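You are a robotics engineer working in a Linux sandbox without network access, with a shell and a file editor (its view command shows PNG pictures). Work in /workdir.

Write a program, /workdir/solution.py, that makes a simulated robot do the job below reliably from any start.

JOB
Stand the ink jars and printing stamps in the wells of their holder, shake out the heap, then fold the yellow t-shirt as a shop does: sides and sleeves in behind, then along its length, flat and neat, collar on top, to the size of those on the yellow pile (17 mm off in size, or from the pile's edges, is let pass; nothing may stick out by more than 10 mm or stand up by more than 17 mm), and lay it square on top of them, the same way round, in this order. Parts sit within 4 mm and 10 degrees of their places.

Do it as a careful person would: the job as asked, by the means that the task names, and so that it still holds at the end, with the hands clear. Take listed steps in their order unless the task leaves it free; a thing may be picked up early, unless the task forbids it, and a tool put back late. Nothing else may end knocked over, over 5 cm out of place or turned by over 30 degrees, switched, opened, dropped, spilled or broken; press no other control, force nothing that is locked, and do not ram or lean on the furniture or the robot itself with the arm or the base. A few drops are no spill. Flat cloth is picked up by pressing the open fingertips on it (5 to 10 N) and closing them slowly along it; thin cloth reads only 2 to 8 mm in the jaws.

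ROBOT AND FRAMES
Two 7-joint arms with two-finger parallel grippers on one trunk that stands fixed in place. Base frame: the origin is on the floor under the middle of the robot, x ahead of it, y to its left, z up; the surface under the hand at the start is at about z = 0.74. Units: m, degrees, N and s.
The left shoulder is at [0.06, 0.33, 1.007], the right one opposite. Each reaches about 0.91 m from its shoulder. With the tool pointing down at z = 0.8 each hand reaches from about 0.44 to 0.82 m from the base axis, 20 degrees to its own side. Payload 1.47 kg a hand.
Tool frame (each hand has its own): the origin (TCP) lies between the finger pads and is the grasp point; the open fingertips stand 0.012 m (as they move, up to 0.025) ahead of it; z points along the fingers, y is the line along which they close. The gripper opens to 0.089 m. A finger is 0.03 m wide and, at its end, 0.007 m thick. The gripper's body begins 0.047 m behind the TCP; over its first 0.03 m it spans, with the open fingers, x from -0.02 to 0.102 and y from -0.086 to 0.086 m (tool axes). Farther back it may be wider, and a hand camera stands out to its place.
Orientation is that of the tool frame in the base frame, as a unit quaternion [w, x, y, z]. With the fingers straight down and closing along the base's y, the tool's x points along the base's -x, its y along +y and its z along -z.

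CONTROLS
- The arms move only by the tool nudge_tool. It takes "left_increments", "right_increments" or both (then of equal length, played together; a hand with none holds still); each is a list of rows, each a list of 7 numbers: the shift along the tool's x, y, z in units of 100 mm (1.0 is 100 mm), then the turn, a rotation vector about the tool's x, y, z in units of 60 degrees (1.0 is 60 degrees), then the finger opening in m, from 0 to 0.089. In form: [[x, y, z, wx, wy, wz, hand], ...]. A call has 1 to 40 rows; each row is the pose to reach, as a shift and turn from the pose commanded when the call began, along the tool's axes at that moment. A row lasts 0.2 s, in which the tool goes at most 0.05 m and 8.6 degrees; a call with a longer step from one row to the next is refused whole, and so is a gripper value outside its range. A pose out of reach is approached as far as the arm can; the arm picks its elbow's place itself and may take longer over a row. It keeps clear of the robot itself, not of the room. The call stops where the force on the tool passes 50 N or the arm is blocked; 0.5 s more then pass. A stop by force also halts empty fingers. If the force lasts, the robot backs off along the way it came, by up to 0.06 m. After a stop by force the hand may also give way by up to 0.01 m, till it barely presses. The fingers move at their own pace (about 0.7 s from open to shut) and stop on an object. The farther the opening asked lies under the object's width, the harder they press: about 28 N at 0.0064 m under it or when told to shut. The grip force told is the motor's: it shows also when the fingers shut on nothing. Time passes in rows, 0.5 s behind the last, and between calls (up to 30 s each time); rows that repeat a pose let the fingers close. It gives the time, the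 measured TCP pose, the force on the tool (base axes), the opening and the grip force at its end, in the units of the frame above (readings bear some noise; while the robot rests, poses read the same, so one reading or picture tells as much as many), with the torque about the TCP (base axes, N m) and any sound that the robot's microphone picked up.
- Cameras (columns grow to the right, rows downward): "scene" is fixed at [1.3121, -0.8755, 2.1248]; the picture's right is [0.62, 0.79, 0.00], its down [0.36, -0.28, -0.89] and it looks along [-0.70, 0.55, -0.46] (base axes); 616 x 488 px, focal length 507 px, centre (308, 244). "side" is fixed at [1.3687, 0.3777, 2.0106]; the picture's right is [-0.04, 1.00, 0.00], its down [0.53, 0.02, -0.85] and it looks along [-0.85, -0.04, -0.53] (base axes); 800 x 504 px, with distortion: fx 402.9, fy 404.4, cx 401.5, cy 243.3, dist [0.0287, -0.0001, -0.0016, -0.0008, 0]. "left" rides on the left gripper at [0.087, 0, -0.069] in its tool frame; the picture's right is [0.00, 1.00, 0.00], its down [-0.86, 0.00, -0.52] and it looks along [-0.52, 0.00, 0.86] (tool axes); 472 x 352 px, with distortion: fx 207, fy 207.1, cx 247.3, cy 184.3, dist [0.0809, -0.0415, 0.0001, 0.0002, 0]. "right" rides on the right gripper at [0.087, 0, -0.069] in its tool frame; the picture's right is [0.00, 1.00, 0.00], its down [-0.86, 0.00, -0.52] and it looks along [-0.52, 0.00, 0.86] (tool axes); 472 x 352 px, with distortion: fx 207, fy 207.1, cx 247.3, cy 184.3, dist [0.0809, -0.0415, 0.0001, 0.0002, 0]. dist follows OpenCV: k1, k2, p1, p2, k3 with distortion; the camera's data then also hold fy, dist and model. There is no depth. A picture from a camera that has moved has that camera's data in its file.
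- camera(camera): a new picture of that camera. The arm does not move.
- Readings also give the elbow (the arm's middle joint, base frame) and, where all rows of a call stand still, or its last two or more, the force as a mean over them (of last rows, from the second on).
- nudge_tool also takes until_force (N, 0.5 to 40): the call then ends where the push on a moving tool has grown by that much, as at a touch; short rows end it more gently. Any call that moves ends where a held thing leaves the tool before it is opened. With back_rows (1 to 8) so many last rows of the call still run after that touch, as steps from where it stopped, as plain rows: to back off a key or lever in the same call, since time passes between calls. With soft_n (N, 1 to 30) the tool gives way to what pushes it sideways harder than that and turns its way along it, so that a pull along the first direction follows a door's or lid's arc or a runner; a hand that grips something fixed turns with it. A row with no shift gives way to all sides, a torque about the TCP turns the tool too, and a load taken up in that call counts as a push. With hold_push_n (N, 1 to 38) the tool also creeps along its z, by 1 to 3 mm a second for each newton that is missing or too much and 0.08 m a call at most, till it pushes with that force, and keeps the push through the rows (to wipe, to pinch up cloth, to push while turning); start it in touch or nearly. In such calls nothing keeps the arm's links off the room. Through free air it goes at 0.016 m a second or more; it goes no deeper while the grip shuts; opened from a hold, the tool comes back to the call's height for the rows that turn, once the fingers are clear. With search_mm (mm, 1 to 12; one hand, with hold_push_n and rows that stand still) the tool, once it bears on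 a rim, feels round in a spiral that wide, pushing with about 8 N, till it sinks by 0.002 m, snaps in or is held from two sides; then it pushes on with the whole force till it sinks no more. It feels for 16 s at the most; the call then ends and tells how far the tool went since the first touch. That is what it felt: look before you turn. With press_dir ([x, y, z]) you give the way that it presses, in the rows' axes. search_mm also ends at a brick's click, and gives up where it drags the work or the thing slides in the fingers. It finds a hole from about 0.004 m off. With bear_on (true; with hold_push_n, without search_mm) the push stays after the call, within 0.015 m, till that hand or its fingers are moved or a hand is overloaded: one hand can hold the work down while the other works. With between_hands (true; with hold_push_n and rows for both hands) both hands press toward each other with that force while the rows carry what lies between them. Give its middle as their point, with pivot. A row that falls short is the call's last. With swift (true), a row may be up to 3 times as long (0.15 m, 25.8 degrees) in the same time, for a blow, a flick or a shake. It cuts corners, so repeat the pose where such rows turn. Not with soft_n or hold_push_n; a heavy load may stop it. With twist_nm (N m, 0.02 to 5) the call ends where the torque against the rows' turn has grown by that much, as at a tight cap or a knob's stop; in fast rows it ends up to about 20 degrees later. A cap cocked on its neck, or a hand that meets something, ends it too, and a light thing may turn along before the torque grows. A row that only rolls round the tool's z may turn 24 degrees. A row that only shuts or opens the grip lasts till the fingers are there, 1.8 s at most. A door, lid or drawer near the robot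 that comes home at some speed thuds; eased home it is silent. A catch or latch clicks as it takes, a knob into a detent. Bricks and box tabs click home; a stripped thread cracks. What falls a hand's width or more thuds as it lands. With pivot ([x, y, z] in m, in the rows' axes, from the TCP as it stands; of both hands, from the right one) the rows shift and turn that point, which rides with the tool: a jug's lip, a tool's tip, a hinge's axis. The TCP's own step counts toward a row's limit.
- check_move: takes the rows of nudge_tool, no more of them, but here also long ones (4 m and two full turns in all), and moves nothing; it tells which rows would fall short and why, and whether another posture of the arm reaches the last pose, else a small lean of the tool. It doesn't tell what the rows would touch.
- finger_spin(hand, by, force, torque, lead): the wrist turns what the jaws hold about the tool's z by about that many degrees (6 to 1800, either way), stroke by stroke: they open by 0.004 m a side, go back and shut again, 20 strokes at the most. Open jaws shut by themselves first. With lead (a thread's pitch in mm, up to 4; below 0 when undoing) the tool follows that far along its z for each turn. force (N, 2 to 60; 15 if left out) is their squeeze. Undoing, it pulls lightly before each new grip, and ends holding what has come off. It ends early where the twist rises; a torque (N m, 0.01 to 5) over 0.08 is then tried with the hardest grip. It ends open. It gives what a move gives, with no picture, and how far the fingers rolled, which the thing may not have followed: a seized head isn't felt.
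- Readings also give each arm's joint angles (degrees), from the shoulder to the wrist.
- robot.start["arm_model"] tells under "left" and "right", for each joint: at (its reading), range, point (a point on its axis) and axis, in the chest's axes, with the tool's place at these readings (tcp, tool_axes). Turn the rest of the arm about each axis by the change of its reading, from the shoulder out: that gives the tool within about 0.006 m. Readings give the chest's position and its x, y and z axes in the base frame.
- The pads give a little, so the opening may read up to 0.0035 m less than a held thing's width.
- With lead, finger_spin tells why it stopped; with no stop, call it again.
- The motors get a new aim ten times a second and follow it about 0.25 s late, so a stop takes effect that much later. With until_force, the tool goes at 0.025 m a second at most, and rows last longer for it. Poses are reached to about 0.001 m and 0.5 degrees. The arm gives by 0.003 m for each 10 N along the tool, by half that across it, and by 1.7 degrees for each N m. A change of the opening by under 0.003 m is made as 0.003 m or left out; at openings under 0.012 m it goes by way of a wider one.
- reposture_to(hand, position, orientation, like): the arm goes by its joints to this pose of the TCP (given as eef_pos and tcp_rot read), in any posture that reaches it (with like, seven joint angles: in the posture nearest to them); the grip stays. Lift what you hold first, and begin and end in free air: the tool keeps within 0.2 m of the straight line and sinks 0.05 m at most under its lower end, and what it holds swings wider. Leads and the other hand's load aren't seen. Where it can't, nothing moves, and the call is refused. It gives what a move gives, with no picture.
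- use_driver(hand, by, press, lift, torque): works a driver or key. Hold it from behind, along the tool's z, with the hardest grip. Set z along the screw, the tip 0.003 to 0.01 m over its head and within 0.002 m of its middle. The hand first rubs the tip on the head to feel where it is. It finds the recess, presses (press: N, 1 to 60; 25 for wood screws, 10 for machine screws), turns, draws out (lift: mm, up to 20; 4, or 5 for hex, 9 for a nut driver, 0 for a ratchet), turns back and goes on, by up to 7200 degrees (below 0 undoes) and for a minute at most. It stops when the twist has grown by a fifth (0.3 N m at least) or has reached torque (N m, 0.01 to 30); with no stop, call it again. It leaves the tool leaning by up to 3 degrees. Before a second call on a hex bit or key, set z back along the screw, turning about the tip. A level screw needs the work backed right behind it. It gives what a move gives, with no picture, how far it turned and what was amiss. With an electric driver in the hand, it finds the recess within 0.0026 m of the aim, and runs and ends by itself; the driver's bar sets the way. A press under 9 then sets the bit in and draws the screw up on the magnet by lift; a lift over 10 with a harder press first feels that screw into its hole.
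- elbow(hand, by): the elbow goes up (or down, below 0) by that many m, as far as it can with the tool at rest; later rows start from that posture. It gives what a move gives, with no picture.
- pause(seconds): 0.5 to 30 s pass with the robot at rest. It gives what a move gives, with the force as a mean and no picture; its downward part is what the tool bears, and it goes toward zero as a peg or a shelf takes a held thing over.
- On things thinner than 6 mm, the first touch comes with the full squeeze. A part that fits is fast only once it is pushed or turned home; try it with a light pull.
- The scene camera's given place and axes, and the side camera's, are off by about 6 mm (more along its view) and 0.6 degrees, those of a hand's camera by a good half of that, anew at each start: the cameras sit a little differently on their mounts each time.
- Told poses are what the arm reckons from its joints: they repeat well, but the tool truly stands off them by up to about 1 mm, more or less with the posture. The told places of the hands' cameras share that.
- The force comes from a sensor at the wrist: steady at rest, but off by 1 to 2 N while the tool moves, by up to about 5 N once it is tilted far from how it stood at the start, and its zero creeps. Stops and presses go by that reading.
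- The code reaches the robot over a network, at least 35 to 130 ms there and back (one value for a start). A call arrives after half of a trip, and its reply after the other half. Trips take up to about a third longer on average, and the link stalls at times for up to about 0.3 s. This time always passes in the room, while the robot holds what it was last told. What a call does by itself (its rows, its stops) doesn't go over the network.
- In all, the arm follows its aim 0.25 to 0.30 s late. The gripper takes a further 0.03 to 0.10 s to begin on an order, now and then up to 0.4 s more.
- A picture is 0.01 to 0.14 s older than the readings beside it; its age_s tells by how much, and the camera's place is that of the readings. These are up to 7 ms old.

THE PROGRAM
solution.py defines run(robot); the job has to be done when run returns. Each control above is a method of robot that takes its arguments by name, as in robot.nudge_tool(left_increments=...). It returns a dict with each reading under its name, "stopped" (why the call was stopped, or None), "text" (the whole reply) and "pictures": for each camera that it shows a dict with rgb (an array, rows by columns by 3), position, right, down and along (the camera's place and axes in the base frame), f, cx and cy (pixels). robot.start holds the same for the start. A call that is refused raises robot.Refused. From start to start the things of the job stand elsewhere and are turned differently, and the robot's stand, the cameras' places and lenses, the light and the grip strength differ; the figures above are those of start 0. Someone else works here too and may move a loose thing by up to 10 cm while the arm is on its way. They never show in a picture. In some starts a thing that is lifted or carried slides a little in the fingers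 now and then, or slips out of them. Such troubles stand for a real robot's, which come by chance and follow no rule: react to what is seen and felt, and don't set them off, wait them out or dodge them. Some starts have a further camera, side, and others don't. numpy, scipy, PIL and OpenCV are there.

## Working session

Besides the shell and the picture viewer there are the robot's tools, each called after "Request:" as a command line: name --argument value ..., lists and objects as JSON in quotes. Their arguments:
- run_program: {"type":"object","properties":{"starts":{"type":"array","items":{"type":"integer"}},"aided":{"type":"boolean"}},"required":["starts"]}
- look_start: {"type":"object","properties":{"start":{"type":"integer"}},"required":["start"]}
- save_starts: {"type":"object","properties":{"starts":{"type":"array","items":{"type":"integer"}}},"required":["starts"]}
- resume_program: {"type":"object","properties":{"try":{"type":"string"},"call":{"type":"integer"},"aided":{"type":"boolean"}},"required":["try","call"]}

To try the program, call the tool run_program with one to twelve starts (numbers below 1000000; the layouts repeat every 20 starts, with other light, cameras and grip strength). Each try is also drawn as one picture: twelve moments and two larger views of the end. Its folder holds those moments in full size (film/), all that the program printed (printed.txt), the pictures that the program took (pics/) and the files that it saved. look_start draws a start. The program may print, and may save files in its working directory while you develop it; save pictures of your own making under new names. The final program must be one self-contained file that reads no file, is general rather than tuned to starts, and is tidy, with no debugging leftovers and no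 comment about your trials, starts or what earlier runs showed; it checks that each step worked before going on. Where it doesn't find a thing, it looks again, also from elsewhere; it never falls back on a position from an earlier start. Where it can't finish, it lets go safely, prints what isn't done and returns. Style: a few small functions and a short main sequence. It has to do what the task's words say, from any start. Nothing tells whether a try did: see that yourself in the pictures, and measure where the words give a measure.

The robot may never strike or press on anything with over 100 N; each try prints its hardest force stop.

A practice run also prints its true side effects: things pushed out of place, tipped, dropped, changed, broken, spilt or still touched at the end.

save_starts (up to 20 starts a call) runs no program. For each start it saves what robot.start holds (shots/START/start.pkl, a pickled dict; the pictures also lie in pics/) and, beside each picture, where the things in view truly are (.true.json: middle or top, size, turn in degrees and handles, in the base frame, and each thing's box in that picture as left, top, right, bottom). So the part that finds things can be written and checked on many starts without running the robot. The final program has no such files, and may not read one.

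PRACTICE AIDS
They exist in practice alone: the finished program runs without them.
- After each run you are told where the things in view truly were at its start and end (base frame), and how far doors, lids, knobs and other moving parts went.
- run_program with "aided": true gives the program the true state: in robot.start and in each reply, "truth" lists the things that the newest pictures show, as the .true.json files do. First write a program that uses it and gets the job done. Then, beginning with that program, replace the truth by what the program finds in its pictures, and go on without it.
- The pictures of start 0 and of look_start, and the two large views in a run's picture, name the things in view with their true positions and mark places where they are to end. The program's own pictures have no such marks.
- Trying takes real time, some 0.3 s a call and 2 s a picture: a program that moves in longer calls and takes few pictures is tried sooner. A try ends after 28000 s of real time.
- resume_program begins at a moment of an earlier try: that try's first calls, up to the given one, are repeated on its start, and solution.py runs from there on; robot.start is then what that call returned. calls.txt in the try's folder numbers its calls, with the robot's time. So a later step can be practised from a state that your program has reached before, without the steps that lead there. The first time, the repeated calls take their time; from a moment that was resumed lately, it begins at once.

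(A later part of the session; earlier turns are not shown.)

```bash
cd /workdir/dev; cat c1_motion.py c2_vision.py
```

```text
import cv2
import numpy as np
from scipy.ndimage import gaussian_filter1d, map_coordinates
from scipy.optimize import least_squares, minimize
from scipy.spatial.transform import Rotation
from scipy.stats import theilslopes

TABLE = 0.74
OPEN = 0.089
HEM = 0.313
HANDS = ("left", "right")
SIDE = {"left": 1, "right": -1}
SHOULDER = {"left": np.array([0.06, 0.33, 1.007]), "right": np.array([0.06, -0.33, 1.007])}


class Trouble(Exception):
    """A step did not go as planned."""


# ---------------------------------------------------------------- geometry

def unit(v):
    return np.asarray(v, float) / np.linalg.norm(v)


def ray(degrees):
    return np.array([np.cos(np.radians(degrees)), np.sin(np.radians(degrees))])


def heading(v):
    return float(np.degrees(np.arctan2(v[1], v[0])))


def wrap(angle, span=360):
    return (angle + span / 2) % span - span / 2


def at(xy, z):
    return np.array([xy[0], xy[1], z], float)


def outward(hand, point):
    """Heading from the hand's shoulder to a point."""
    return heading(np.asarray(point)[:2] - SHOULDER[hand][:2])


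def nearest_yaw(hand, point, yaw, span=360):
    """The yaw, give or take whole spans, that is farthest from the wrist's end stops."""
    return outward(hand, point) + wrap(yaw - outward(hand, point), span)


# ---------------------------------------------------------------- motion
# A hand's pose is a dict: tip (the lowest point of the fingers, under their middle), yaw (the
# heading of its camera side), lean (degrees by which the fingers swing along x and y) and grip.

def tool_rotation(yaw, lean):
    return Rotation.from_rotvec([lean[1], -lean[0], 0], degrees=True) * Rotation.from_euler("xz", [180, yaw], degrees=True)


def tip_offset(rotation, grip):
    """From the TCP to the tip."""
    axes = rotation.as_matrix()
    length = np.sqrt(0.055 ** 2 - max(grip / 2 - 0.009, 0) ** 2) - 0.03
    return axes[:, 2] * length - [0, 0, 0.013 * abs(axes[2, 0]) + (grip / 2 + 0.005) * abs(axes[2, 1])]


def lean_to_reach(hand, tip, lean=(0, 0)):
    """The wanted lean, with as much added outwards or inwards as the arm needs to reach the tip."""
    leans = np.asarray(lean) + np.outer(np.arange(0, 70, 0.25), [1, -1]).reshape(-1, 1) * ray(outward(hand, tip))
    tilt = np.radians(np.linalg.norm(leans, axis=1, keepdims=True))
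    fingers = np.hstack([np.radians(leans) * np.sinc(tilt / np.pi), -np.cos(tilt)])
    wrist = tip - 0.271 * fingers - SHOULDER[hand]
    span = np.hypot((wrist * fingers).sum(1), np.linalg.norm(np.cross(wrist, fingers), axis=1) - 0.076)
    return leans[np.argmin(np.abs(span - span.clip(0.17, 0.618)))]


class Arms:
    def __init__(self, robot):
        self.robot = robot
        self.state = robot.start
        self.grip = {hand: self.felt_grip(hand) for hand in HANDS}

    def felt_grip(self, hand):
        return 0.0 if self.state[hand + "_grip_force"] > 5 else min(OPEN, self.gap(hand))

    def gap(self, hand):
        return self.state[hand + "_finger_gap"]

    def force(self, hand):
        return np.array(self.state[hand + "_ft_force"], float)

    def tcp(self, hand):
        return np.array(self.state[hand + "_eef_pos"], float), Rotation.from_quat(np.roll(self.state[hand + "_tcp_rot"], -1))

    def pose(self, hand):
        position, rotation = self.tcp(hand)
        fingers = rotation.apply([0, 0, 1])
        lean = ray(heading(fingers)) * np.degrees(np.arctan2(np.hypot(*fingers[:2]), -fingers[2]))
        yaw = heading((rotation.inv() * tool_rotation(0, lean)).apply([1, 0, 0]))
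        wound = outward(hand, position) + SIDE[hand] * self.state[hand + "_joint angles"][6]
        return dict(tip=position + tip_offset(rotation, self.grip[hand]), yaw=wound + wrap(yaw - wound), lean=lean, grip=self.grip[hand])

    def plan(self, legs, step, turn):
        """Rows of (TCP, rotation, grip) for each hand. A leg maps hands to the parts of their poses that change."""
        now = {hand: self.pose(hand) for leg in legs for hand in leg if hand in HANDS}
        rows = {hand: [] for hand in now}
        for leg in legs:
            goal = {hand: {key: np.asarray(value, float) for key, value in {**now[hand], **leg.get(hand, {})}.items()} for hand in now}

            def between(hand, share):
                tip, yaw, lean, grip = (now[hand][key] + share * (goal[hand][key] - now[hand][key]) for key in ("tip", "yaw", "lean", "grip"))
                rotation = tool_rotation(yaw, lean_to_reach(hand, tip, lean))
                return tip - tip_offset(rotation, grip), rotation, float(np.clip(grip, 0, OPEN))

            shares = np.linspace(0, 1, 13)
            cost = np.full(12, leg.get("rows", 1) / 12.01)
            for hand in now:
                path = [between(hand, share) for share in shares]
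                cost = np.maximum(cost, [max(np.linalg.norm(b[0] - a[0]) / leg.get("step", step), np.degrees((a[1].inv() * b[1]).magnitude()) / turn)
                                         for a, b in zip(path, path[1:])])
            total = np.append(0, np.cumsum(cost))
            for share in np.interp(np.linspace(0, total[-1], int(np.ceil(total[-1])) + 1)[1:], total, shares):
                for hand in now:
                    rows[hand].append(between(hand, share))
            now = goal
        return rows

    def send(self, rows, **options):
        """Plays the rows; each call's rows count from where the tools then are, and long steps are split."""
        limit = 3 if options.get("swift") else 1
        while rows[next(iter(rows))]:
            start = {hand: self.tcp(hand) for hand in rows}
            last, tables = dict(start), {hand: [] for hand in rows}
            while all(rows.values()) and all(len(table) < 40 for table in tables.values()):
                size = max(max(np.linalg.norm(rows[hand][0][0] - last[hand][0]) / 0.049, np.degrees((last[hand][1].inv() * rows[hand][0][1]).magnitude()) / 8.4) for hand in rows)
                share = 1 / np.ceil(max(size / limit, 1))
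                for hand, (origin, axes) in start.items():
                    (position, rotation), (goal, turned, grip) = last[hand][:2], rows[hand].pop(0) if share == 1 else rows[hand][0]
                    last[hand] = position + share * (goal - position), rotation * Rotation.from_rotvec(share * (rotation.inv() * turned).as_rotvec()), grip
                    tables[hand].append([*axes.inv().apply(last[hand][0] - origin) * 10, *(axes.inv() * last[hand][1]).as_rotvec(degrees=True) / 60, grip])
            self.state = self.robot.nudge_tool(**{hand + "_increments": np.array(table).tolist() for hand, table in tables.items()}, **options)
            stopped = self.state["stopped"]
            short = any(np.linalg.norm(self.tcp(hand)[0] - last[hand][0]) > 0.012 for hand in rows)
            for hand in rows:
                self.grip[hand] = last[hand][2] if not (stopped or short) else self.felt_grip(hand)
            if stopped and "until_force" in options and "changed by" in stopped:
                return True
            if stopped or short:
                raise Trouble(stopped or "an arm fell short of its goal")
        return False

    def go(self, hand, tip, yaw, lean=(0, 0), shoulder=20):
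        """Takes the empty hand through free air to a pose, with its elbow up and a little outwards."""
        rotation = tool_rotation(yaw, lean_to_reach(hand, np.asarray(tip, float), lean))
        inward = -SIDE[hand] * outward(hand, tip)
        posture = [inward - 25, shoulder, 25, 120, -10, 50, wrap(SIDE[hand] * yaw + inward)]
        try:
            self.state = self.robot.reposture_to(hand=hand, position=(tip - tip_offset(rotation, self.grip[hand])).tolist(),
                                                 orientation=np.roll(rotation.as_quat(), 1).tolist(), like=posture)
        except self.robot.Refused as refusal:
            raise Trouble(f"the {hand} arm found no way: {refusal}")

    def move(self, *legs, step=0.044, turn=7.5, **options):
        return self.send(self.plan(legs, step, turn), **options)

    def picture(self, hand):
        return self.robot.camera(camera=hand)["pictures"][hand]

# ---------------------------------------------------------------- seeing

CORNER, CELL, CELLS = np.array([0.1, -0.95]), 0.002, (420, 680)


def project(picture, points):
    """Pixels (column, row) of points in the base frame."""
    offset = np.asarray(points, float) - picture["position"]
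    depth = np.maximum(offset @ picture["along"], 1e-3)
    x, y = offset @ picture["right"] / depth, offset @ picture["down"] / depth
    k1, k2, p1, p2, k3 = picture.get("dist", np.zeros(5))
    r2 = np.minimum(x * x + y * y, 2.4)
    radial = 1 + k1 * r2 + k2 * r2 ** 2 + k3 * r2 ** 3
    return np.stack([picture["cx"] + picture["f"] * (x * radial + 2 * p1 * x * y + p2 * (r2 + 2 * x * x)),
                     picture["cy"] + picture.get("fy", picture["f"]) * (y * radial + p1 * (r2 + 2 * y * y) + 2 * p2 * x * y)], -1)


def colours(picture, xy, z):
    """What the picture shows at a grid of places on the level plane at height z."""
    pixels = project(picture, np.dstack([xy, np.full(xy.shape[:2], z)])).astype(np.float32)
    return cv2.remap(picture["rgb"].astype(np.float32), pixels, None, cv2.INTER_LINEAR)


def top_view(picture, z):
    return colours(picture, CORNER + CELL * np.indices(CELLS).transpose(1, 2, 0), z)


class Patch:
    """A yellow patch as seen from above."""

    def __init__(self, mask):
        mask = mask.astype(np.uint8)
        rim = max(cv2.findContours(mask, cv2.RETR_EXTERNAL, cv2.CHAIN_APPROX_NONE)[0], key=len)
        cv2.drawContours(mask, [rim], 0, 1, -1)
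        self.rim = CORNER + CELL * rim[:, 0, ::-1]
        self.points = CORNER + CELL * np.argwhere(mask)
        self.centre = self.points.mean(0)
        self.area = mask.sum() * CELL ** 2
        inside, outside = (cv2.distanceTransform(m, cv2.DIST_L2, 5) for m in (mask, 1 - mask))
        self.field = cv2.GaussianBlur(np.where(mask, 0.5 - inside, outside - 0.5).astype(np.float32), (0, 0), 1) * CELL

    def distance(self, points):
        """How far the points lie outside the patch."""
        return map_coordinates(self.field, ((np.asarray(points) - CORNER) / CELL).T, order=1, mode="nearest")


def yellow_patches(picture, z):
    red, green, blue = cv2.GaussianBlur(top_view(picture, z), (0, 0), 0.8).transpose(2, 0, 1)
    yellow = (red - blue > 0.42 * red + 4) & (green > 0.55 * red) & (green - blue > 0.35 * green)
    if yellow.any():
        yellow &= red - blue > 0.42 * np.median((red - blue)[yellow])
    count, labels, stats, _ = cv2.connectedComponentsWithStats(cv2.morphologyEx(yellow.astype(np.uint8), cv2.MORPH_OPEN, np.ones((3, 3))))
    return [Patch(labels == k) for k in range(1, count) if stats[k, 4] * CELL ** 2 > 0.012]


class Frame:
    """Flat coordinates on the table: v runs along a heading, u to the left of it."""

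    def __init__(self, origin, course):
        self.origin, self.course = np.asarray(origin, float), course
        self.along, self.left = ray(course), ray(course + 90)

    def xy(self, u, v):
        return self.origin + np.multiply.outer(u, self.left) + np.multiply.outer(v, self.along)

    def uv(self, points):
        return (points - self.origin) @ self.left, (points - self.origin) @ self.along


def find_hem(patch):
    """Fits the hem and the body's two sides to the outline: a frame at the hem's middle, its width and the misfit."""
    across, up = np.linspace(-0.45, 0.45, 16), np.linspace(0.02, 0.19, 10)

    def misfit(guess):
        frame, width = Frame(guess[:2], np.degrees(guess[2])), guess[3]
        outline = np.vstack([frame.xy(across * width, 0 * across), frame.xy(0 * up + width / 2, up), frame.xy(0 * up - width / 2, up)])
        beyond = frame.xy(1.3 * across * width, 0 * across - 0.025)
        return np.concatenate([patch.distance(outline), np.minimum(patch.distance(beyond) - 0.015, 0), [0.5 * (width - HEM)]])

    hull = cv2.approxPolyDP(cv2.convexHull(patch.rim.astype(np.float32)), 0.012, True)[:, 0].astype(float)
    fits = []
    for a, b in zip(hull, np.roll(hull, 1, 0)):
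        course = heading(b - a) + 90
        course += 180 * (ray(course) @ (patch.centre - a) < 0)
        if np.linalg.norm(b - a) > 0.1:
            fits.append(least_squares(misfit, [*(a + b) / 2, np.radians(course), HEM], loss="soft_l1", f_scale=0.004, max_nfev=25).x)
    if not fits:
        return None, 0, 1
    best = min(fits, key=lambda fit: np.abs(misfit(fit)).mean())
    return Frame(best[:2], wrap(np.degrees(best[2]))), best[3], np.abs(misfit(best)).mean()


def print_strength(picture, frame):
    """How clearly the stem of the chest print, a greyer line up the middle of the front, shows."""
    u, v = np.meshgrid(np.arange(-0.07, 0.07, CELL), np.arange(0.15, 0.27, CELL))
    red, green, blue = cv2.GaussianBlur(colours(picture, frame.xy(u, v), TABLE + 0.005), (0, 0), 1).transpose(2, 0, 1)
    yellowness = cv2.blur((red - blue) / (red + green + blue + 1), (1, 21))
    return float((1 - yellowness[:, 14:-14] / np.minimum(yellowness[:, 8:-20], yellowness[:, 20:-8]).clip(0.05)).max())


def find_neck(patch, frame):
    """Where the middle of the neck lies across the frame: the notch between the two highest points of the outline."""
    u, v = frame.uv(patch.points)
    columns = np.arange(-0.13, 0.1301, CELL)
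    top = gaussian_filter1d([v[abs(u - column) < CELL].max(initial=0) for column in columns], 1.5)
    middles = np.arange(-0.04, 0.0401, CELL)
    score = sum(weight * np.interp(middles + side * offset, columns, top) for side in (1, -1) for offset, weight in ((0.01, -0.5), (0.028, -0.5), (0.05, 2), (0.072, -1)))
    return float(middles[score.argmax()]), float(score.max())
```

```bash
cd /workdir/dev; cat c3_cloth.py c4_pile.py
```

```text
# ---------------------------------------------------------------- handling cloth

PARKED = {"left": np.array([0.4, 0.26, 1.0]), "right": np.array([0.42, -0.5, 1.0])}
LEFTWARD = np.array([-0.5, 1])
LENGTH, WIDTH, DEPTH = 0.425, 0.189, 0.229
BENCH = Frame((0.43, -0.185), -8)


def rise(arms, height=0.88):
    return {hand: dict(tip=at(arms.pose(hand)["tip"], max(arms.pose(hand)["tip"][2], height))) for hand in HANDS}


def look(arms, xy=(0.42, -0.21), height=1.23):
    arms.move(rise(arms), dict(right=dict(grip=OPEN)))
    if np.linalg.norm(arms.pose("left")["tip"] - PARKED["left"]) > 0.02:
        arms.go("left", PARKED["left"], 0, shoulder=-20)
    arms.go("right", at(xy, height), 0, (25, 0), shoulder=-20)
    return arms.picture("right")


def nearest_patch(picture, xy, z=TABLE + 0.005):
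    return min(yellow_patches(picture, z), key=lambda patch: np.linalg.norm(patch.centre - xy))


def share_out(places):
    """Gives each of two places to the hand on its side."""
    return dict(zip(HANDS, sorted(places, key=lambda place: -place[0] @ LEFTWARD)))


def pinch(arms, grips, span, thickness=0.002, meet=0.0, poses=None):
    """grips: hand -> (place of one fingertip, direction to the other). They meet that share of the span from the first."""
    tools = {hand: {"yaw": nearest_yaw(hand, place, heading(out) + 90, 180), "lean": (0, 0), **(poses or {}).get(hand, {})} for hand, (place, out) in grips.items()}

    def over(z):
        return {hand: dict(tip=at(place + out * span / 2, TABLE + z), grip=span, **tools[hand]) for hand, (place, out) in grips.items()}

    for hand in reversed(grips):
        arms.go(hand, over(0.13)[hand]["tip"], **tools[hand])
    arms.move({hand: {**pose, "yaw": arms.pose(hand)["yaw"]} for hand, pose in over(3 * thickness + 0.03).items()})
    rest = {hand: arms.force(hand)[2] for hand in grips}
    arms.move({hand: dict(tip=pose["tip"]) for hand, pose in over(thickness).items()}, step=0.012)
    for _ in range(8):
        missing = {hand: 7 - arms.force(hand)[2] + rest[hand] for hand in grips}
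        if max(map(abs, missing.values())) < 2:
            break
        arms.move({hand: dict(tip=arms.pose(hand)["tip"] - [0, 0, 0.00045 * missing[hand]]) for hand in grips})
    tips = {hand: arms.pose(hand)["tip"] for hand in grips}

    def closed(gap):
        return {hand: dict(tip=tips[hand] + at(out * (span - gap) * (meet - 0.5), 0), grip=gap) for hand, (place, out) in grips.items()}

    arms.move({**closed(0.013), "rows": int((span - 0.013) / 0.006)}, {hand: {**pose, "grip": 0} for hand, pose in closed(0.005).items()}, {hand: {} for hand in grips})
    if min(arms.gap(hand) for hand in grips) < 0.001:
        raise Trouble("a pinch took no cloth")


def let_go(arms, ways, sweep):
    """Opens, and brushes the pinched edge flat. ways: hand -> the direction in which the edge is to fall."""
    tips = {hand: arms.pose(hand)["tip"] for hand in ways}

    def leg(shift, lift):
        return {hand: dict(tip=tips[hand] + at(way * shift, lift), grip=0.03) for hand, way in ways.items()}

    arms.move({**leg(0.011, 0), "rows": 2}, {**leg(0.011 + sweep, 0.001), "step": 0.015}, leg(0.012 + sweep, 0.05))


def apart(arms):
    return float(np.linalg.norm(arms.pose("left")["tip"] - arms.pose("right")["tip"]))


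def pair(frame, v, z, width):
    across = frame.left * np.sign(frame.left @ LEFTWARD)
    splay = np.clip((0.26 - width) * 150, 0, 18) * across
    return {hand: dict(tip=at(frame.xy(0, v) + SIDE[hand] * across * width / 2, TABLE + z), lean=-SIDE[hand] * splay) for hand in HANDS}


def hang_and_lay(arms, frame, hang, widest=None, shakes=2, drag=0.0, low=0.009):
    """Both hands hold an edge: lifts it, shakes the cloth and draws it out flat, ending at the frame's origin."""
    width = apart(arms)
    high = pair(frame, hang / 2, hang + 0.05, width if widest is None else min(width, widest - 0.06))
    for hand in HANDS:
        high[hand]["yaw"] = arms.pose(hand)["yaw"] + wrap(frame.course + 90 - arms.pose(hand)["yaw"], 180)
    arms.move(rise(arms, 0.82), high)
    if widest:
        arms.move(pair(frame, hang / 2, hang + 0.05, widest), step=0.006, until_force=P.get("taut", 1.8))
        width = apart(arms) - 0.003
        log("taut", round(width, 3))
    if shakes:
        arms.move(*(pair(frame, hang / 2, hang + z, width) for z in (0.12, 0.015) * shakes), step=0.12, swift=True)
    arms.move(pair(frame, hang - 0.01 + drag, hang + 0.02, width), {"rows": 3}, pair(frame, hang - 0.025 + drag, hang - 0.025, width),
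              pair(frame, 0.045, 0.035, width), pair(frame, 0, low, width - 0.002), step=0.036)


def sleeve_frame(near):
    return Frame((0.27, -0.2), 0) if near else Frame((0.73, -0.22), 180)


def spread_by_tips(arms, patch):
    """Takes the two ends of the heap that lie farthest apart, and lays it out by them."""
    hull = cv2.convexHull(patch.rim.astype(np.float32))[:, 0].astype(float)
    distances = np.linalg.norm(hull[:, None] - hull[None], axis=2)
    ends = hull[list(np.unravel_index(distances.argmax(), distances.shape))]
    outs = [unit(end - patch.points[np.linalg.norm(patch.points - end, axis=1) < 0.04].mean(0)) for end in ends]
    pinch(arms, share_out([(end - out * 0.031, out) for end, out in zip(ends, outs)]), 0.04, 0.002, 0.5)
    hang_and_lay(arms, sleeve_frame(True), 0.33, 0.56)
    let_go(arms, {hand: -sleeve_frame(True).along for hand in HANDS}, 0.01)


def spread_by_sleeves(arms, patch, frame, near):
    """Takes the shirt again by the upper edges of the sleeves' ends."""
    u, v = frame.uv(patch.points)
    places = []
    for side in (1, -1):
        end = (side * u).max() - 0.024
        places.append((frame.xy(side * end, v[abs(side * u - end) < 0.01].max() - 0.038), frame.along))
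    pinch(arms, share_out(places), 0.03, 0.003, 0.5)
    hang_and_lay(arms, sleeve_frame(near), 0.33, 0.56)
    let_go(arms, {hand: -sleeve_frame(near).along for hand in HANDS}, 0.005)


def take_hem(arms, frame, width, bite=0.036, span=0.028):
    pinch(arms, share_out([(frame.xy(side * (width / 2 - 0.024), bite), -frame.along) for side in (1, -1)]), span)


def unroll(arms, patch, frame, width, height):
    """Draws the shirt away by its hem until the yoke, which lies folded under it, has rolled out."""
    u, v = frame.uv(patch.points)
    fold = np.median([v[abs(u - column) < 0.003].max() for column in np.arange(-0.08, 0.08, 0.01)])
    log("fold", round(fold, 3))
    take_hem(arms, frame, width)
    width, collar, reach = apart(arms), 2 * fold - LENGTH, LENGTH - 0.036 + P.get("extra", 0.01)
    height = min(height, fold - 0.05)
    arms.move(pair(frame, fold - np.sqrt((fold - 0.036) ** 2 - (height / 2) ** 2), height / 2, width), pair(frame, fold - np.sqrt((fold - 0.036) ** 2 - height ** 2), height, width),
              pair(frame, collar - np.sqrt(reach ** 2 - height ** 2), height, width), pair(frame, collar - np.sqrt(reach ** 2 - height ** 2 / 4), height / 2, width),
              pair(frame, collar - reach, 0.009, width), step=0.025)
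    let_go(arms, {hand: -frame.along for hand in HANDS}, 0.02)


def fold_first_side(arms, patch, frame):
    """The shirt lies face up. Lifts it by the fold line of one side and lays it face down, with that side on top."""
    side = np.sign(frame.left[1])
    u, v = frame.uv(patch.points)
    line = WIDTH / 2 - 0.002
    neck, score = find_neck(patch, frame)
    shoulder = v[abs(side * (u - neck) - line) < 0.008].max() - 0.022
    log("shoulder", round(shoulder, 3), "neck", round(neck, 3), round(score, 3))
    pinch(arms, share_out([(frame.xy(middle + side * (line - 0.016), place), side * frame.left) for middle, place in ((0, 0.02), (neck, shoulder))]), 0.032, 0.002, 0.3)
    laid = Frame(BENCH.xy(-WIDTH / 2 + 0.012, 0), BENCH.course + 90)
    hang_and_lay(arms, laid, 0.33, apart(arms) + 0.012 if P.get("ff_taut") else None, P.get("ff_shakes", 1))
    let_go(arms, {hand: -laid.along for hand in HANDS}, 0.0)
    course = BENCH.course + (0 if side > 0 else 180)
    return Frame(BENCH.origin - ray(course) * 0.205, course), side


def along_edge(patch, frame, side):
    """Sets the frame by the straight, folded edge on that side and by the hem."""
    for _ in range(2):
        u, v = frame.uv(patch.points)
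        rows = np.arange(v.min() + 0.03, v.max() - 0.06, 0.01)
        slope, offset = theilslopes([(side * u[abs(v - row) < 0.002]).max() for row in rows], rows, method="joint")[:2]
        frame = Frame(frame.xy(side * (offset - 0.001 - WIDTH / 2), 0), frame.course + side * np.degrees(np.arctan(slope)))
    u, v = frame.uv(patch.points)
    return Frame(frame.xy(0, np.median([v[abs(u - column) < 0.002].min() for column in np.arange(-0.06, 0.06, 0.01)]) + 0.001), frame.course)


def fold_over(arms, moves, way, land):
    """moves: hand -> how far it is to go. The edge goes up over the fold line and is drawn down flat."""
    tips = {hand: arms.pose(hand)["tip"] for hand in moves}
    arms.move(*({hand: dict(tip=tips[hand] + at(way * travel * share, land * share + travel * lift)) for hand, travel in moves.items()}
                for share, lift in ((0.08, 0.2), (0.3, 0.42), (0.5, 0.47), (0.75, 0.28), (0.93, 0.08), (1, 0))), step=0.028)
    let_go(arms, {hand: way for hand in moves}, 0.02)


def fold_second_side(arms, patch, frame, side):
    u, v = frame.uv(patch.points)
    u = u * side
    cuff = np.where(v > 0.2, u * 0.9 - v * 0.44, -1)
    end = (cuff > cuff.max() - 0.015) & (u > u.max() - 0.06)
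    sleeve = (v[end].min() + v[end].max()) / 2 + 0.01 if end.any() else v[u.argmax()]
    spots = [(u[abs(v - place) < 0.008].max() - inset, place) for place, inset in ((0.022, 0.034), (sleeve, 0.04))]
    log("second", np.round(spots, 3).tolist())
    grips = share_out([(frame.xy(side * a, b), side * frame.left) for a, b in spots])
    pinch(arms, grips, 0.027)
    fold_over(arms, {hand: 2 * (side * frame.uv(place)[0] - WIDTH / 2) + P.get("over", 0.01) for hand, (place, out) in grips.items()}, -side * frame.left, 0.008)


def extent(patch, frame):
    """The patch's sides and ends in the frame: least and greatest u, least and greatest v."""
    u, v = frame.uv(patch.points)
    rows = np.arange(v.min() + 0.03, v.max() - 0.04, 0.01)
    low, high = (np.median([pick(u[abs(v - row) < 0.003]) for row in rows]) for pick in (np.min, np.max))
    columns = np.arange(low + 0.02, high - 0.02, 0.005)
    return low + 0.002, high - 0.002, np.percentile([v[abs(u - c) < 0.003].min() for c in columns], 20) + 0.002, np.percentile([v[abs(u - c) < 0.003].max() for c in columns], 90) - 0.002


def fold_length(arms, patch, frame):
    u0, u1, v0, v1 = extent(patch, frame)
    log("strip", np.round([u0, u1, v0, v1], 3))
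    grips = share_out([(frame.xy(u, v0 + 0.036), -frame.along) for u in (u0 + 0.024, u1 - 0.024)])
    across = unit(grips["left"][0] - grips["right"][0])
    pinch(arms, grips, 0.03, 0.003, poses={hand: dict(yaw=nearest_yaw(hand, grips[hand][0], heading(SIDE[hand] * across)), lean=-SIDE[hand] * 10 * across) for hand in HANDS})
    fold_over(arms, {hand: 2 * (v1 - 0.229 - v0 - 0.036) - 0.012 for hand in HANDS}, frame.along, 0.016)

# ---------------------------------------------------------------- the pile

def take_shoulders(arms, patch, frame, thickness=0.003):
    """Pinches both shoulders. Tells how far the pinches lie from the collar's end of the patch and from its other end."""
    u0, u1, v0, v1 = extent(patch, frame)
    u, v = frame.uv(patch.points)
    columns = u0 + 0.024, u1 - 0.024
    row = np.mean([v[abs(u - column) < 0.006].max() for column in columns]) - P.get("sbite", 0.045)
    grips = share_out([(frame.xy(column, row), frame.along) for column in columns])
    across = unit(grips["left"][0] - grips["right"][0])
    pinch(arms, grips, P.get("sspan", 0.04), thickness,
          poses={hand: dict(yaw=nearest_yaw(hand, grips[hand][0], heading(SIDE[hand] * across)), lean=-SIDE[hand] * 10 * across) for hand in HANDS})
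    return v1 - row, row - v0


def lay_folded(arms, frame, above, below, base):
    """The shirt hangs by its shoulders. Lays its lower half towards the frame's origin and the upper half back over it."""
    width, end = apart(arms), DEPTH - above
    hem = below - end - P.get("allow", 0.045)

    def leg(v, z):
        return pair(frame, v, base + z, width)

    high = leg(hem + 0.01, below + 0.04)
    for hand in HANDS:
        high[hand]["yaw"] = arms.pose(hand)["yaw"] + wrap(frame.course + 90 - arms.pose(hand)["yaw"], 180)
    arms.move({hand: dict(tip=at(arms.pose(hand)["tip"], TABLE + base + 0.08)) for hand in HANDS}, high, {"rows": 4})
    if P.get("lshakes"):
        arms.move(*(leg(hem + 0.01, below + z) for z in (0.11, 0.03) * P["lshakes"]), {"rows": 4}, step=0.12, swift=True)
    fixed("hang")
    arms.move(leg(hem + 0.005, below + 0.01), leg(hem - 0.025, below - 0.012), leg(-0.015, end + 0.008), step=0.025)
    fixed("mid")
    arms.move(*(leg(end * v, 0.018 + end * z) for v, z in ((0.3, 0.8), (0.62, 0.52), (0.87, 0.2), (1, 0))), step=0.025)
    fixed("low")
    let_go(arms, {hand: frame.along for hand in HANDS}, P.get("ssweep", 0.03))


def arc(start, length, turn, drift=0):
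    """The frames through which a thing goes that moves to its left along a circle."""
    frames = [start]
    for _ in range(10):
        frames.append(Frame(frames[-1].origin + ray(frames[-1].course + 90 + turn / 20 - drift) * length / 10, frames[-1].course + turn / 10))
    return frames


def slide_pile(arms, frames):
    """Pushes the pile through these frames, with both fingers low on its side."""
    side = np.sign((frames[1].origin - frames[0].origin) @ frames[0].left)
    offset = np.clip(P.get("offset", 0.03) * side * (frames[-1].course - frames[0].course) / 40, -0.03, 0.03)
    yaw = nearest_yaw("right", frames[0].origin, frames[0].course - side * 90)

    def behind(frame, gap=0.0, z=P.get("pz", 0.004)):
        return dict(tip=at(frame.xy(-side * (WIDTH / 2 + 0.014 + gap), offset), TABLE + z), yaw=yaw + frame.course - frames[0].course, lean=P.get("plean", 0) * side * frame.left)

    arms.go("right", **behind(frames[0], 0.02, 0.14))
    arms.move(dict(right=dict(behind(frames[0], 0.02, 0.02), grip=OPEN)), dict(right=dict(behind(frames[0], 0.02)), step=0.008))
    for part in (frames[:1], frames[1:4], frames[4:8], frames[8:]):
        arms.move(*(dict(right=behind(frame)) for frame in part), step=0.02)
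    arms.move(dict(right=behind(frames[-1], 0.02)), dict(right=behind(frames[-1], 0.02, 0.14)))


def way_in(pile):
    """The gentlest curve that brings the pile within the left hand's reach."""
    def cost(frames):
        end = frames[-1]
        far = np.linalg.norm(end.xy(0.072, 0.06) - SHOULDER["left"][:2])
        return 10 * max(far - 0.77, 0) + 20 * max(0.29 - np.linalg.norm(end.origin - [0.32, -0.13]), 0) + np.linalg.norm(end.origin - pile.origin) + abs(end.course - pile.course) / 400

    return min((arc(pile, length, turn, P.get("drift", 0) * turn / 50) for length in np.arange(0.2, 0.46, 0.01) for turn in range(-20, 61, 4) if abs(turn) < 190 * length), key=cost)
```

```bash
cd /workdir/dev; cat c5_parts.py d0_dev.py e5.py e8.py mk.py
```

```text
# ---------------------------------------------------------------- finding rigid things by their edges
# An outline is an array of rows (v, u, height, heading of the edge's normal), in the thing's own frame.

def ring(v, radius, z, count=36):
    return np.array([[*([v, 0] + radius * ray(angle)), z, angle] for angle in np.arange(count) * 360 / count])


def line(a, b, z):
    return np.array([[*point, z, heading(np.subtract(b, a)) - 90] for point in np.linspace(a, b, int(np.hypot(*np.subtract(b, a)) / 0.004))[1:-1]])


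def box(v0, v1, half, z):
    corners = [(v0, -half), (v1, -half), (v1, half), (v0, half)]
    return np.vstack([line(a, b, z) for a, b in zip(corners, corners[1:] + corners[:1])])


WELLS = {"jar": (-0.1157, -0.0543, 0.0072), "stamp": (0.0662, 0.12)}
HOLDER = np.vstack([box(-0.1487, 0.04, 0.0328, 0.769), box(0.04, 0.149, 0.0328, 0.762), *(ring(v, 0.023, 0.769) for v in WELLS["jar"]),
                    *(box(v - 0.0212, v + 0.0212, 0.0212, 0.762) for v in WELLS["stamp"])])
OUTLINES = {"jar": ring(0, 0.0228, 0.8), "stamp": np.vstack([box(-0.0205, 0.0205, 0.0205, 0.76), ring(0, 0.0115, 0.78, 24)])}


def edge_field(picture, xy, z, cell):
    """For each place of a grid, the edge there as a complex number: twice its normal's heading, and its strength up to 1."""
    view = cv2.GaussianBlur(np.log(colours(picture, xy, z) + 10), (0, 0), 0.0007 / cell)
    slope = (np.gradient(view, axis=0) + 1j * np.gradient(view, axis=1)) / cell
    field = (slope ** 2).sum(2)
    return field / np.sqrt(abs(field) + 1) / (np.sqrt(abs(field)) + 60)


def search(picture, outline, centre, half, turns, count=1):
    """The frames near the centre in which the outline fits the picture best, with their scores."""
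    size = int(half / CELL)
    xy = centre + CELL * (np.indices((2 * size + 1,) * 2).transpose(1, 2, 0) - size)
    fields = {z: np.fft.fft2(edge_field(picture, xy, z, CELL)) for z in set(outline[:, 2])}
    scores = []
    for turn in turns:
        total = 0
        for z, field in fields.items():
            rows = outline[outline[:, 2] == z]
            kernel = np.zeros(field.shape, complex)
            np.add.at(kernel, tuple(np.round(Frame((0, 0), turn).xy(rows[:, 1], rows[:, 0]) / CELL).astype(int).T), np.exp(2j * np.radians(rows[:, 3] + turn)))
            total = total + field * np.fft.fft2(kernel).conj()
        scores.append(np.fft.ifft2(total).real / len(outline))
    best, turn = np.max(scores, 0), np.argmax(scores, 0)
    found = []
    for _ in range(count):
        peak = np.unravel_index(best.argmax(), best.shape)
        found.append((Frame(xy[peak], turns[turn[peak]]), best[peak]))
        best[np.linalg.norm(xy - xy[peak], axis=2) < 0.03] = -1
    return found


def refine(picture, outline, frame, free_height=False):
    """Moves the outline onto the sharpest edges: its frame, by how much it is to be raised, and its score."""
    image = cv2.GaussianBlur(np.log(picture["rgb"].astype(np.float32) + 10), (0, 0), 0.7)

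    def misfit(change):
        moved = Frame(frame.origin + change[:2] / 1000, frame.course + change[2])
        sides = outline[:, :2] + np.multiply.outer([-0.0008, 0.0008], ray(outline[:, 3]).T)
        pixels = project(picture, np.dstack([moved.xy(sides[..., 1], sides[..., 0]), np.tile(outline[:, 2] + change[3:].sum() / 1000, (2, 1))]))
        step = np.linalg.norm([np.diff(map_coordinates(image[..., k], pixels.T[::-1], order=1, mode="nearest"))[:, 0] for k in range(3)], axis=0)
        return -np.mean(step / (step + 0.2))

    size = 4 if free_height else 3
    fit = minimize(misfit, np.zeros(size), method="Nelder-Mead", options=dict(initial_simplex=np.eye(size + 1, size) * 1.5, xatol=0.05, fatol=1e-4))
    return Frame(frame.origin + fit.x[:2] / 1000, frame.course + fit.x[2]), fit.x[3:].sum() / 1000, -fit.fun

import pickle, time, traceback
P = {}
def log(*a):
    with open("log.txt", "a") as f: print(*a, file=f)
class Spy:
    def __init__(s, robot):
        s.r, s.start, s.Refused, s.k, s.n, s.truth, s.all = robot, robot.start, robot.Refused, 0, 0, None, None
        global SPY; SPY = s
    def __getattr__(s, name):
        def call(**kw):
            t = time.time(); r = getattr(s.r, name)(**kw); s.k += 1
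            if name == "camera":
                s.all = r.get("truth")
                for x in r.get("truth", []):
                    if x["name"] == "yellow t-shirt": s.truth = x
                    if x["name"].startswith("folded") and x["centre"][2] > 0.76: s.pile = x
                return r
            hs = [h for h in HANDS if h + "_increments" in kw or kw.get("hand") == h]
            log(f"  [{s.k} {time.time()-t:.0f}s t={r.get('t')} {(r.get('stopped') or '')[:70]}]", " ".join(f"{h[0].upper()}{np.round(r[h+'_eef_pos'],3).tolist()} g{r[h+'_finger_gap']} F{r[h+'_ft_force']} q{np.round(r[h+'_joint angles']).astype(int).tolist()}".replace(", ", ",") for h in hs))
            return r
        return call
def snap(p, name):
    SPY.n += 1; q = dict(p, call=SPY.k, all=SPY.all)
    if SPY.truth: q["truth"] = SPY.truth
    log("SNAP", SPY.n, name, "call", SPY.k, SPY.truth and SPY.truth["top_z"])
    pickle.dump(q, open(f"shot_{SPY.n:03d}_{name}.pkl", "wb")); return p
def run(robot):
    arms = Arms(Spy(robot))
    try: body(arms, start_no(robot))
    except Exception as e:
        log(traceback.format_exc()); print("EXC", repr(e)[:150])
def fixed(name):
    if P.get("fixed"):
        for cam in P["fixed"]:
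            try: snap(SPY.camera(camera=cam)["pictures"][cam], "raw" + name)
            except SPY.Refused: pass
def stereo(arms, xy, name, height=1.0):
    xy = np.asarray(xy)
    a = look(arms, xy + [-0.03, 0.04], height)
    arms.move(dict(right=dict(tip=at(xy + [-0.03, -0.04], height))))
    b = arms.picture("right")
    snap(dict(b, mate=a), name); return b

# second sleeve hold, hem bite, span, sweep, release height, flip-fold taut, shakes, over, transfer style
VARS = {2: (0, .036, .028, .02, .009, 0, 1, .01, 0), 4: (0, .036, .028, .02, .009, 1, 1, .01, 1), 7: (0, .026, .024, .02, .009, 0, 0, 0, 2), 8: (0, .036, .028, 0, .009, 1, 2, 0, 1),
        9: (0, .026, .024, 0, .009, 1, 0, .02, 0), 10: (0, .036, .028, .02, .009, 0, 2, .02, 3),
        0: (0, .026, .024, 0, .009, 0, 1, .01, 2), 1: (0, .026, .024, .025, .009, 1, 1, .01, 3), 3: (0, .036, .028, 0, .025, 0, 1, .01, 0), 5: (0, .022, .034, .02, .009, 1, 1, .01, 1),
        6: (0, .022, .034, 0, .009, 0, 1, .01, 2), 11: (1, .036, .028, .02, .009, 0, 1, .01, 3)}

def transfer(arms, patch, frame, pile, scoop, lean_end, bite=0.045):
    u0, u1, v0, v1 = extent(patch, frame); log("packet", np.round([u1 - u0, v1 - v0], 3))
    place, out = frame.xy(u0 + bite, (v0 + v1) / 2 + 0.005), -frame.left
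    span = bite + 0.012 if scoop else bite - 0.007
    yaw = nearest_yaw("right", place, frame.course)
    pinch(arms, {"right": (place, out)}, span, 0.007, poses={"right": dict(yaw=yaw, lean=frame.left * (9 if scoop else 0))})
    snap(arms.picture("right"), "raw")
    r = u1 - u0 - bite
    goal = Frame(pile["centre"][:2], pile["yaw"] + 90); top = 0.782
    R = lambda xy, z, **k: {"right": dict(tip=at(xy, z), **k)}
    arms.move(R(place + frame.left * r * 0.25, TABLE + r * 0.6, lean=(0, 0)), R(place + frame.left * r * 0.8, TABLE + r + 0.01), R(place + frame.left * r * 0.8, top + r + 0.05), step=0.03)
    edge = goal.xy(-(u1 - u0) / 2 + 0.005, 0.005)
    arms.move(R(edge, top + r + 0.05, yaw=goal.course), {"rows": 3})
    arms.go("left", np.array([0.42, -0.2, 0.92]), 90, (8, -45)); snap(arms.picture("left"), "raw")
    arms.move(*(R(edge + goal.left * r * s, top + 0.012 + r * z, lean=-goal.left * lean_end * k) for s, z, k in ((0.02, 0.95, 0), (0.35, 0.78, 0.2), (0.72, 0.42, 0.6), (1, 0, 1))), step=0.02)
    let_go(arms, {"right": goal.left}, 0.035)

def body(arms, n):
    again, bite, span, sweep, low, P["ff_taut"], P["ff_shakes"], P["over"], style = VARS[n]
    snap(look(arms, (0.5, -0.62), 1.1), "pile0"); pile = arms.robot.pile
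    stage = "heap"
    pic = snap(look(arms, (0.33, -0.14), 1.06), stage)
    spread_by_tips(arms, nearest_patch(pic, (0.32, -0.14)))
    def see(name, *where):
        pic = snap(look(arms, *where), name); patch = nearest_patch(pic, (0.45, -0.2))
        frame, width, misfit = find_hem(patch); face = print_strength(pic, frame)
        log(name, "misfit %.4f course %.0f width %.3f print %.3f" % (misfit, frame.course, width, face))
        return patch, frame, width
    stage = "A"
    patch, frame, width = see("A")
    near = n not in (0, 1, 3, 5, 6, 11, 13, 16, 17)
    if again:
        spread_by_sleeves(arms, patch, frame, near)
        stage = "A2"
        patch, frame, width = see("A2", (0.42 if near else 0.5, -0.21))
    take_hem(arms, frame, width, bite, span)
    goal = Frame((0.68, -0.21), 174) if near else Frame((0.28, -0.15), -10)
    hang_and_lay(arms, goal, 0.39, None, 0, 0, low)
    let_go(arms, {h: -goal.along for h in HANDS}, sweep)
    stage = "B"
    patch, frame, width = see("B", (0.46 if near else 0.42, -0.21))
    frame, side = fold_first_side(arms, patch, frame)
    stage = "F"
    patch = nearest_patch(snap(look(arms, (0.4, -0.17), 1.17), "F"), (0.45, -0.2))
    frame = along_edge(patch, frame, -side); log("F", frame.origin, frame.course)
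    fold_second_side(arms, patch, frame, side)
    stage = "S"
    patch = nearest_patch(snap(look(arms, (0.4, -0.19), 1.14), "S"), (0.45, -0.2), TABLE + 0.008)
    frame = along_edge(patch, frame, -side)
    fold_length(arms, patch, frame)
    stage = "L"
    patch = nearest_patch(snap(look(arms, frame.xy(0, 0.3), 1.06), "L"), (0.45, -0.2), TABLE + 0.012)
    transfer(arms, patch, frame, pile, style % 2, (0, 45)[style // 2])
    pc = np.array(pile["centre"][:2])
    snap(look(arms, pc - [0.03, 0], 1.08), "pile1")
    arms.go("right", at(pc + [-0.02, 0.22], 0.83), -90, (0, -50)); snap(arms.picture("right"), "raw")
def overview(arms, xy, yaw, height=0.9):
    arms.go("left", at(np.asarray(xy) - ray(yaw) * 0.045, height), yaw, 25 * ray(yaw), shoulder=0)
    return arms.picture("left")

def seat(arms, xy, well, width, top, depth, yaw):
    H = lambda xy, z, **k: dict(left=dict(tip=at(xy, z), **k))
    arms.go("left", at(xy, 0.85), yaw)
    arms.move(H(xy, 0.82, grip=width + 0.026))
    if P.get("pic"): snap(arms.picture("left"), "rawpre")
    if arms.move(H(xy, top + 0.004), H(xy, top - depth), until_force=5): log("touch on way down")
    arms.move(dict(left=dict(grip=0)), {})
    log("gap", arms.gap("left"))
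    z = arms.pose("left")["tip"][2]
    arms.move(H(xy, z + 0.029), H(well, z + 0.029), step=0.03)
    if P.get("pic"): snap(arms.picture("left"), "rawheld")
    hit = arms.move(H(well, z - 0.004), until_force=5)
    log("lower", hit, round(arms.pose("left")["tip"][2] - z, 4), arms.force("left"))
    if arms.pose("left")["tip"][2] - z > 0.016:
        arms.send(arms.plan([dict(left={}, rows=2)], 0.04, 7), hold_push_n=6, search_mm=6) if False else None
        r = arms.state = arms.robot.nudge_tool(left_increments=[[0] * 7] * 3, hold_push_n=8, search_mm=6)
        log("search", r["stopped"], round(arms.pose("left")["tip"][2] - z, 4), np.round(arms.pose("left")["tip"][:2] - well, 4), r["text"][:400] if P.get("pic") else "")
    arms.move(dict(left=dict(grip=width + 0.016), rows=3), H(arms.pose("left")["tip"], 0.85))

def body(arms, n):
    k = n % 12
    P["pic"] = k % 4 == 0
    P["plean"], P["drift"], P["pz"] = (0, 5, 0)[k % 3], (0, 10)[k // 3 % 2], (0.004, 0.004, 0.008)[k % 3]
    log("variant", P); arms.go("right", PARKED["right"], 0, shoulder=-20)
    snap(overview(arms, (0.44, 0.2), -90), "rawo1")
    snap(overview(arms, (0.44, 0.2), 90), "rawo2")
    wells = [np.array([0.44 + d, 0.246]) for d in (-0.1157, -0.0536, 0.0082, 0.0658, 0.12)]
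    items = sorted((x for x in arms.robot.all if x["name"] in ("fabric ink jar", "printing stamp")), key=lambda x: (x["name"], x["centre"][0]))
    for i, (x, well) in enumerate(zip(items, wells)):
        off = ray(70 * i + 30 * k) * (0, 0, 0.002, 0.004)[k // 3]
        if i < 3: seat(arms, x["centre"][:2], well + off, 0.045, 0.805, 0.022, 0)
        else: seat(arms, x["centre"][:2], well + off, 0.022, 0.789, 0.018, 0)
        if i in (1, 3): snap(overview(arms, (0.44, 0.2), 90), "rawo3")
    snap(overview(arms, (0.44, 0.2), 90), "rawo4")
    log("seated", [(x["centre"], x["yaw"], x["tilt"]) for x in arms.robot.all if x["name"] in ("fabric ink jar", "printing stamp")])
    def slabs():
        s = sorted((x for x in arms.robot.all if x["name"].startswith("folded")), key=lambda x: x["centre"][2])
        log("slabs", [(x["centre"][:2], x["yaw"] + 90) for x in s]); return Frame(s[0]["centre"][:2], s[0]["yaw"] + 90)
    snap(look(arms, (0.5, -0.62), 1.1), "pile0"); home = slabs()
    snap(look(arms, home.origin - [0.05, 0], 0.98), "pile0")
    way = way_in(home); log("goal", way[-1].origin.round(3), way[-1].course)
    slide_pile(arms, way)
    snap(look(arms, way[-1].origin - [0.05, 0], 1.0), "near"); now = slabs()
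    slide_pile(arms, [Frame(f.origin + (now.origin - way[-1].origin) * s, f.course + (now.course - way[-1].course) * s) for f, s in zip(way[::-1], np.linspace(1, 0, 11))])
    snap(look(arms, home.origin - [0.05, 0], 1.0), "pile0"); slabs()
import sys, pickle, glob
K={tuple(pickle.load(open(f'/workdir/shots/{i}/start.pkl','rb'))['left_eef_pos'][:2]):i for i in range(20)}
src=''.join(open(f).read()+'\n' for f in sorted(glob.glob('/workdir/dev/c[0-9]_*.py'))+['/workdir/dev/d0_dev.py']+sys.argv[1:])
src+=f"\nKEYS={K}\ndef start_no(robot):\n    p=robot.start['left_eef_pos']\n    return KEYS[min(KEYS,key=lambda k:abs(k[0]-p[0])+abs(k[1]-p[1]))]\n"
compile(src,'s','exec'); open('/workdir/solution.py','w').write(src)
```

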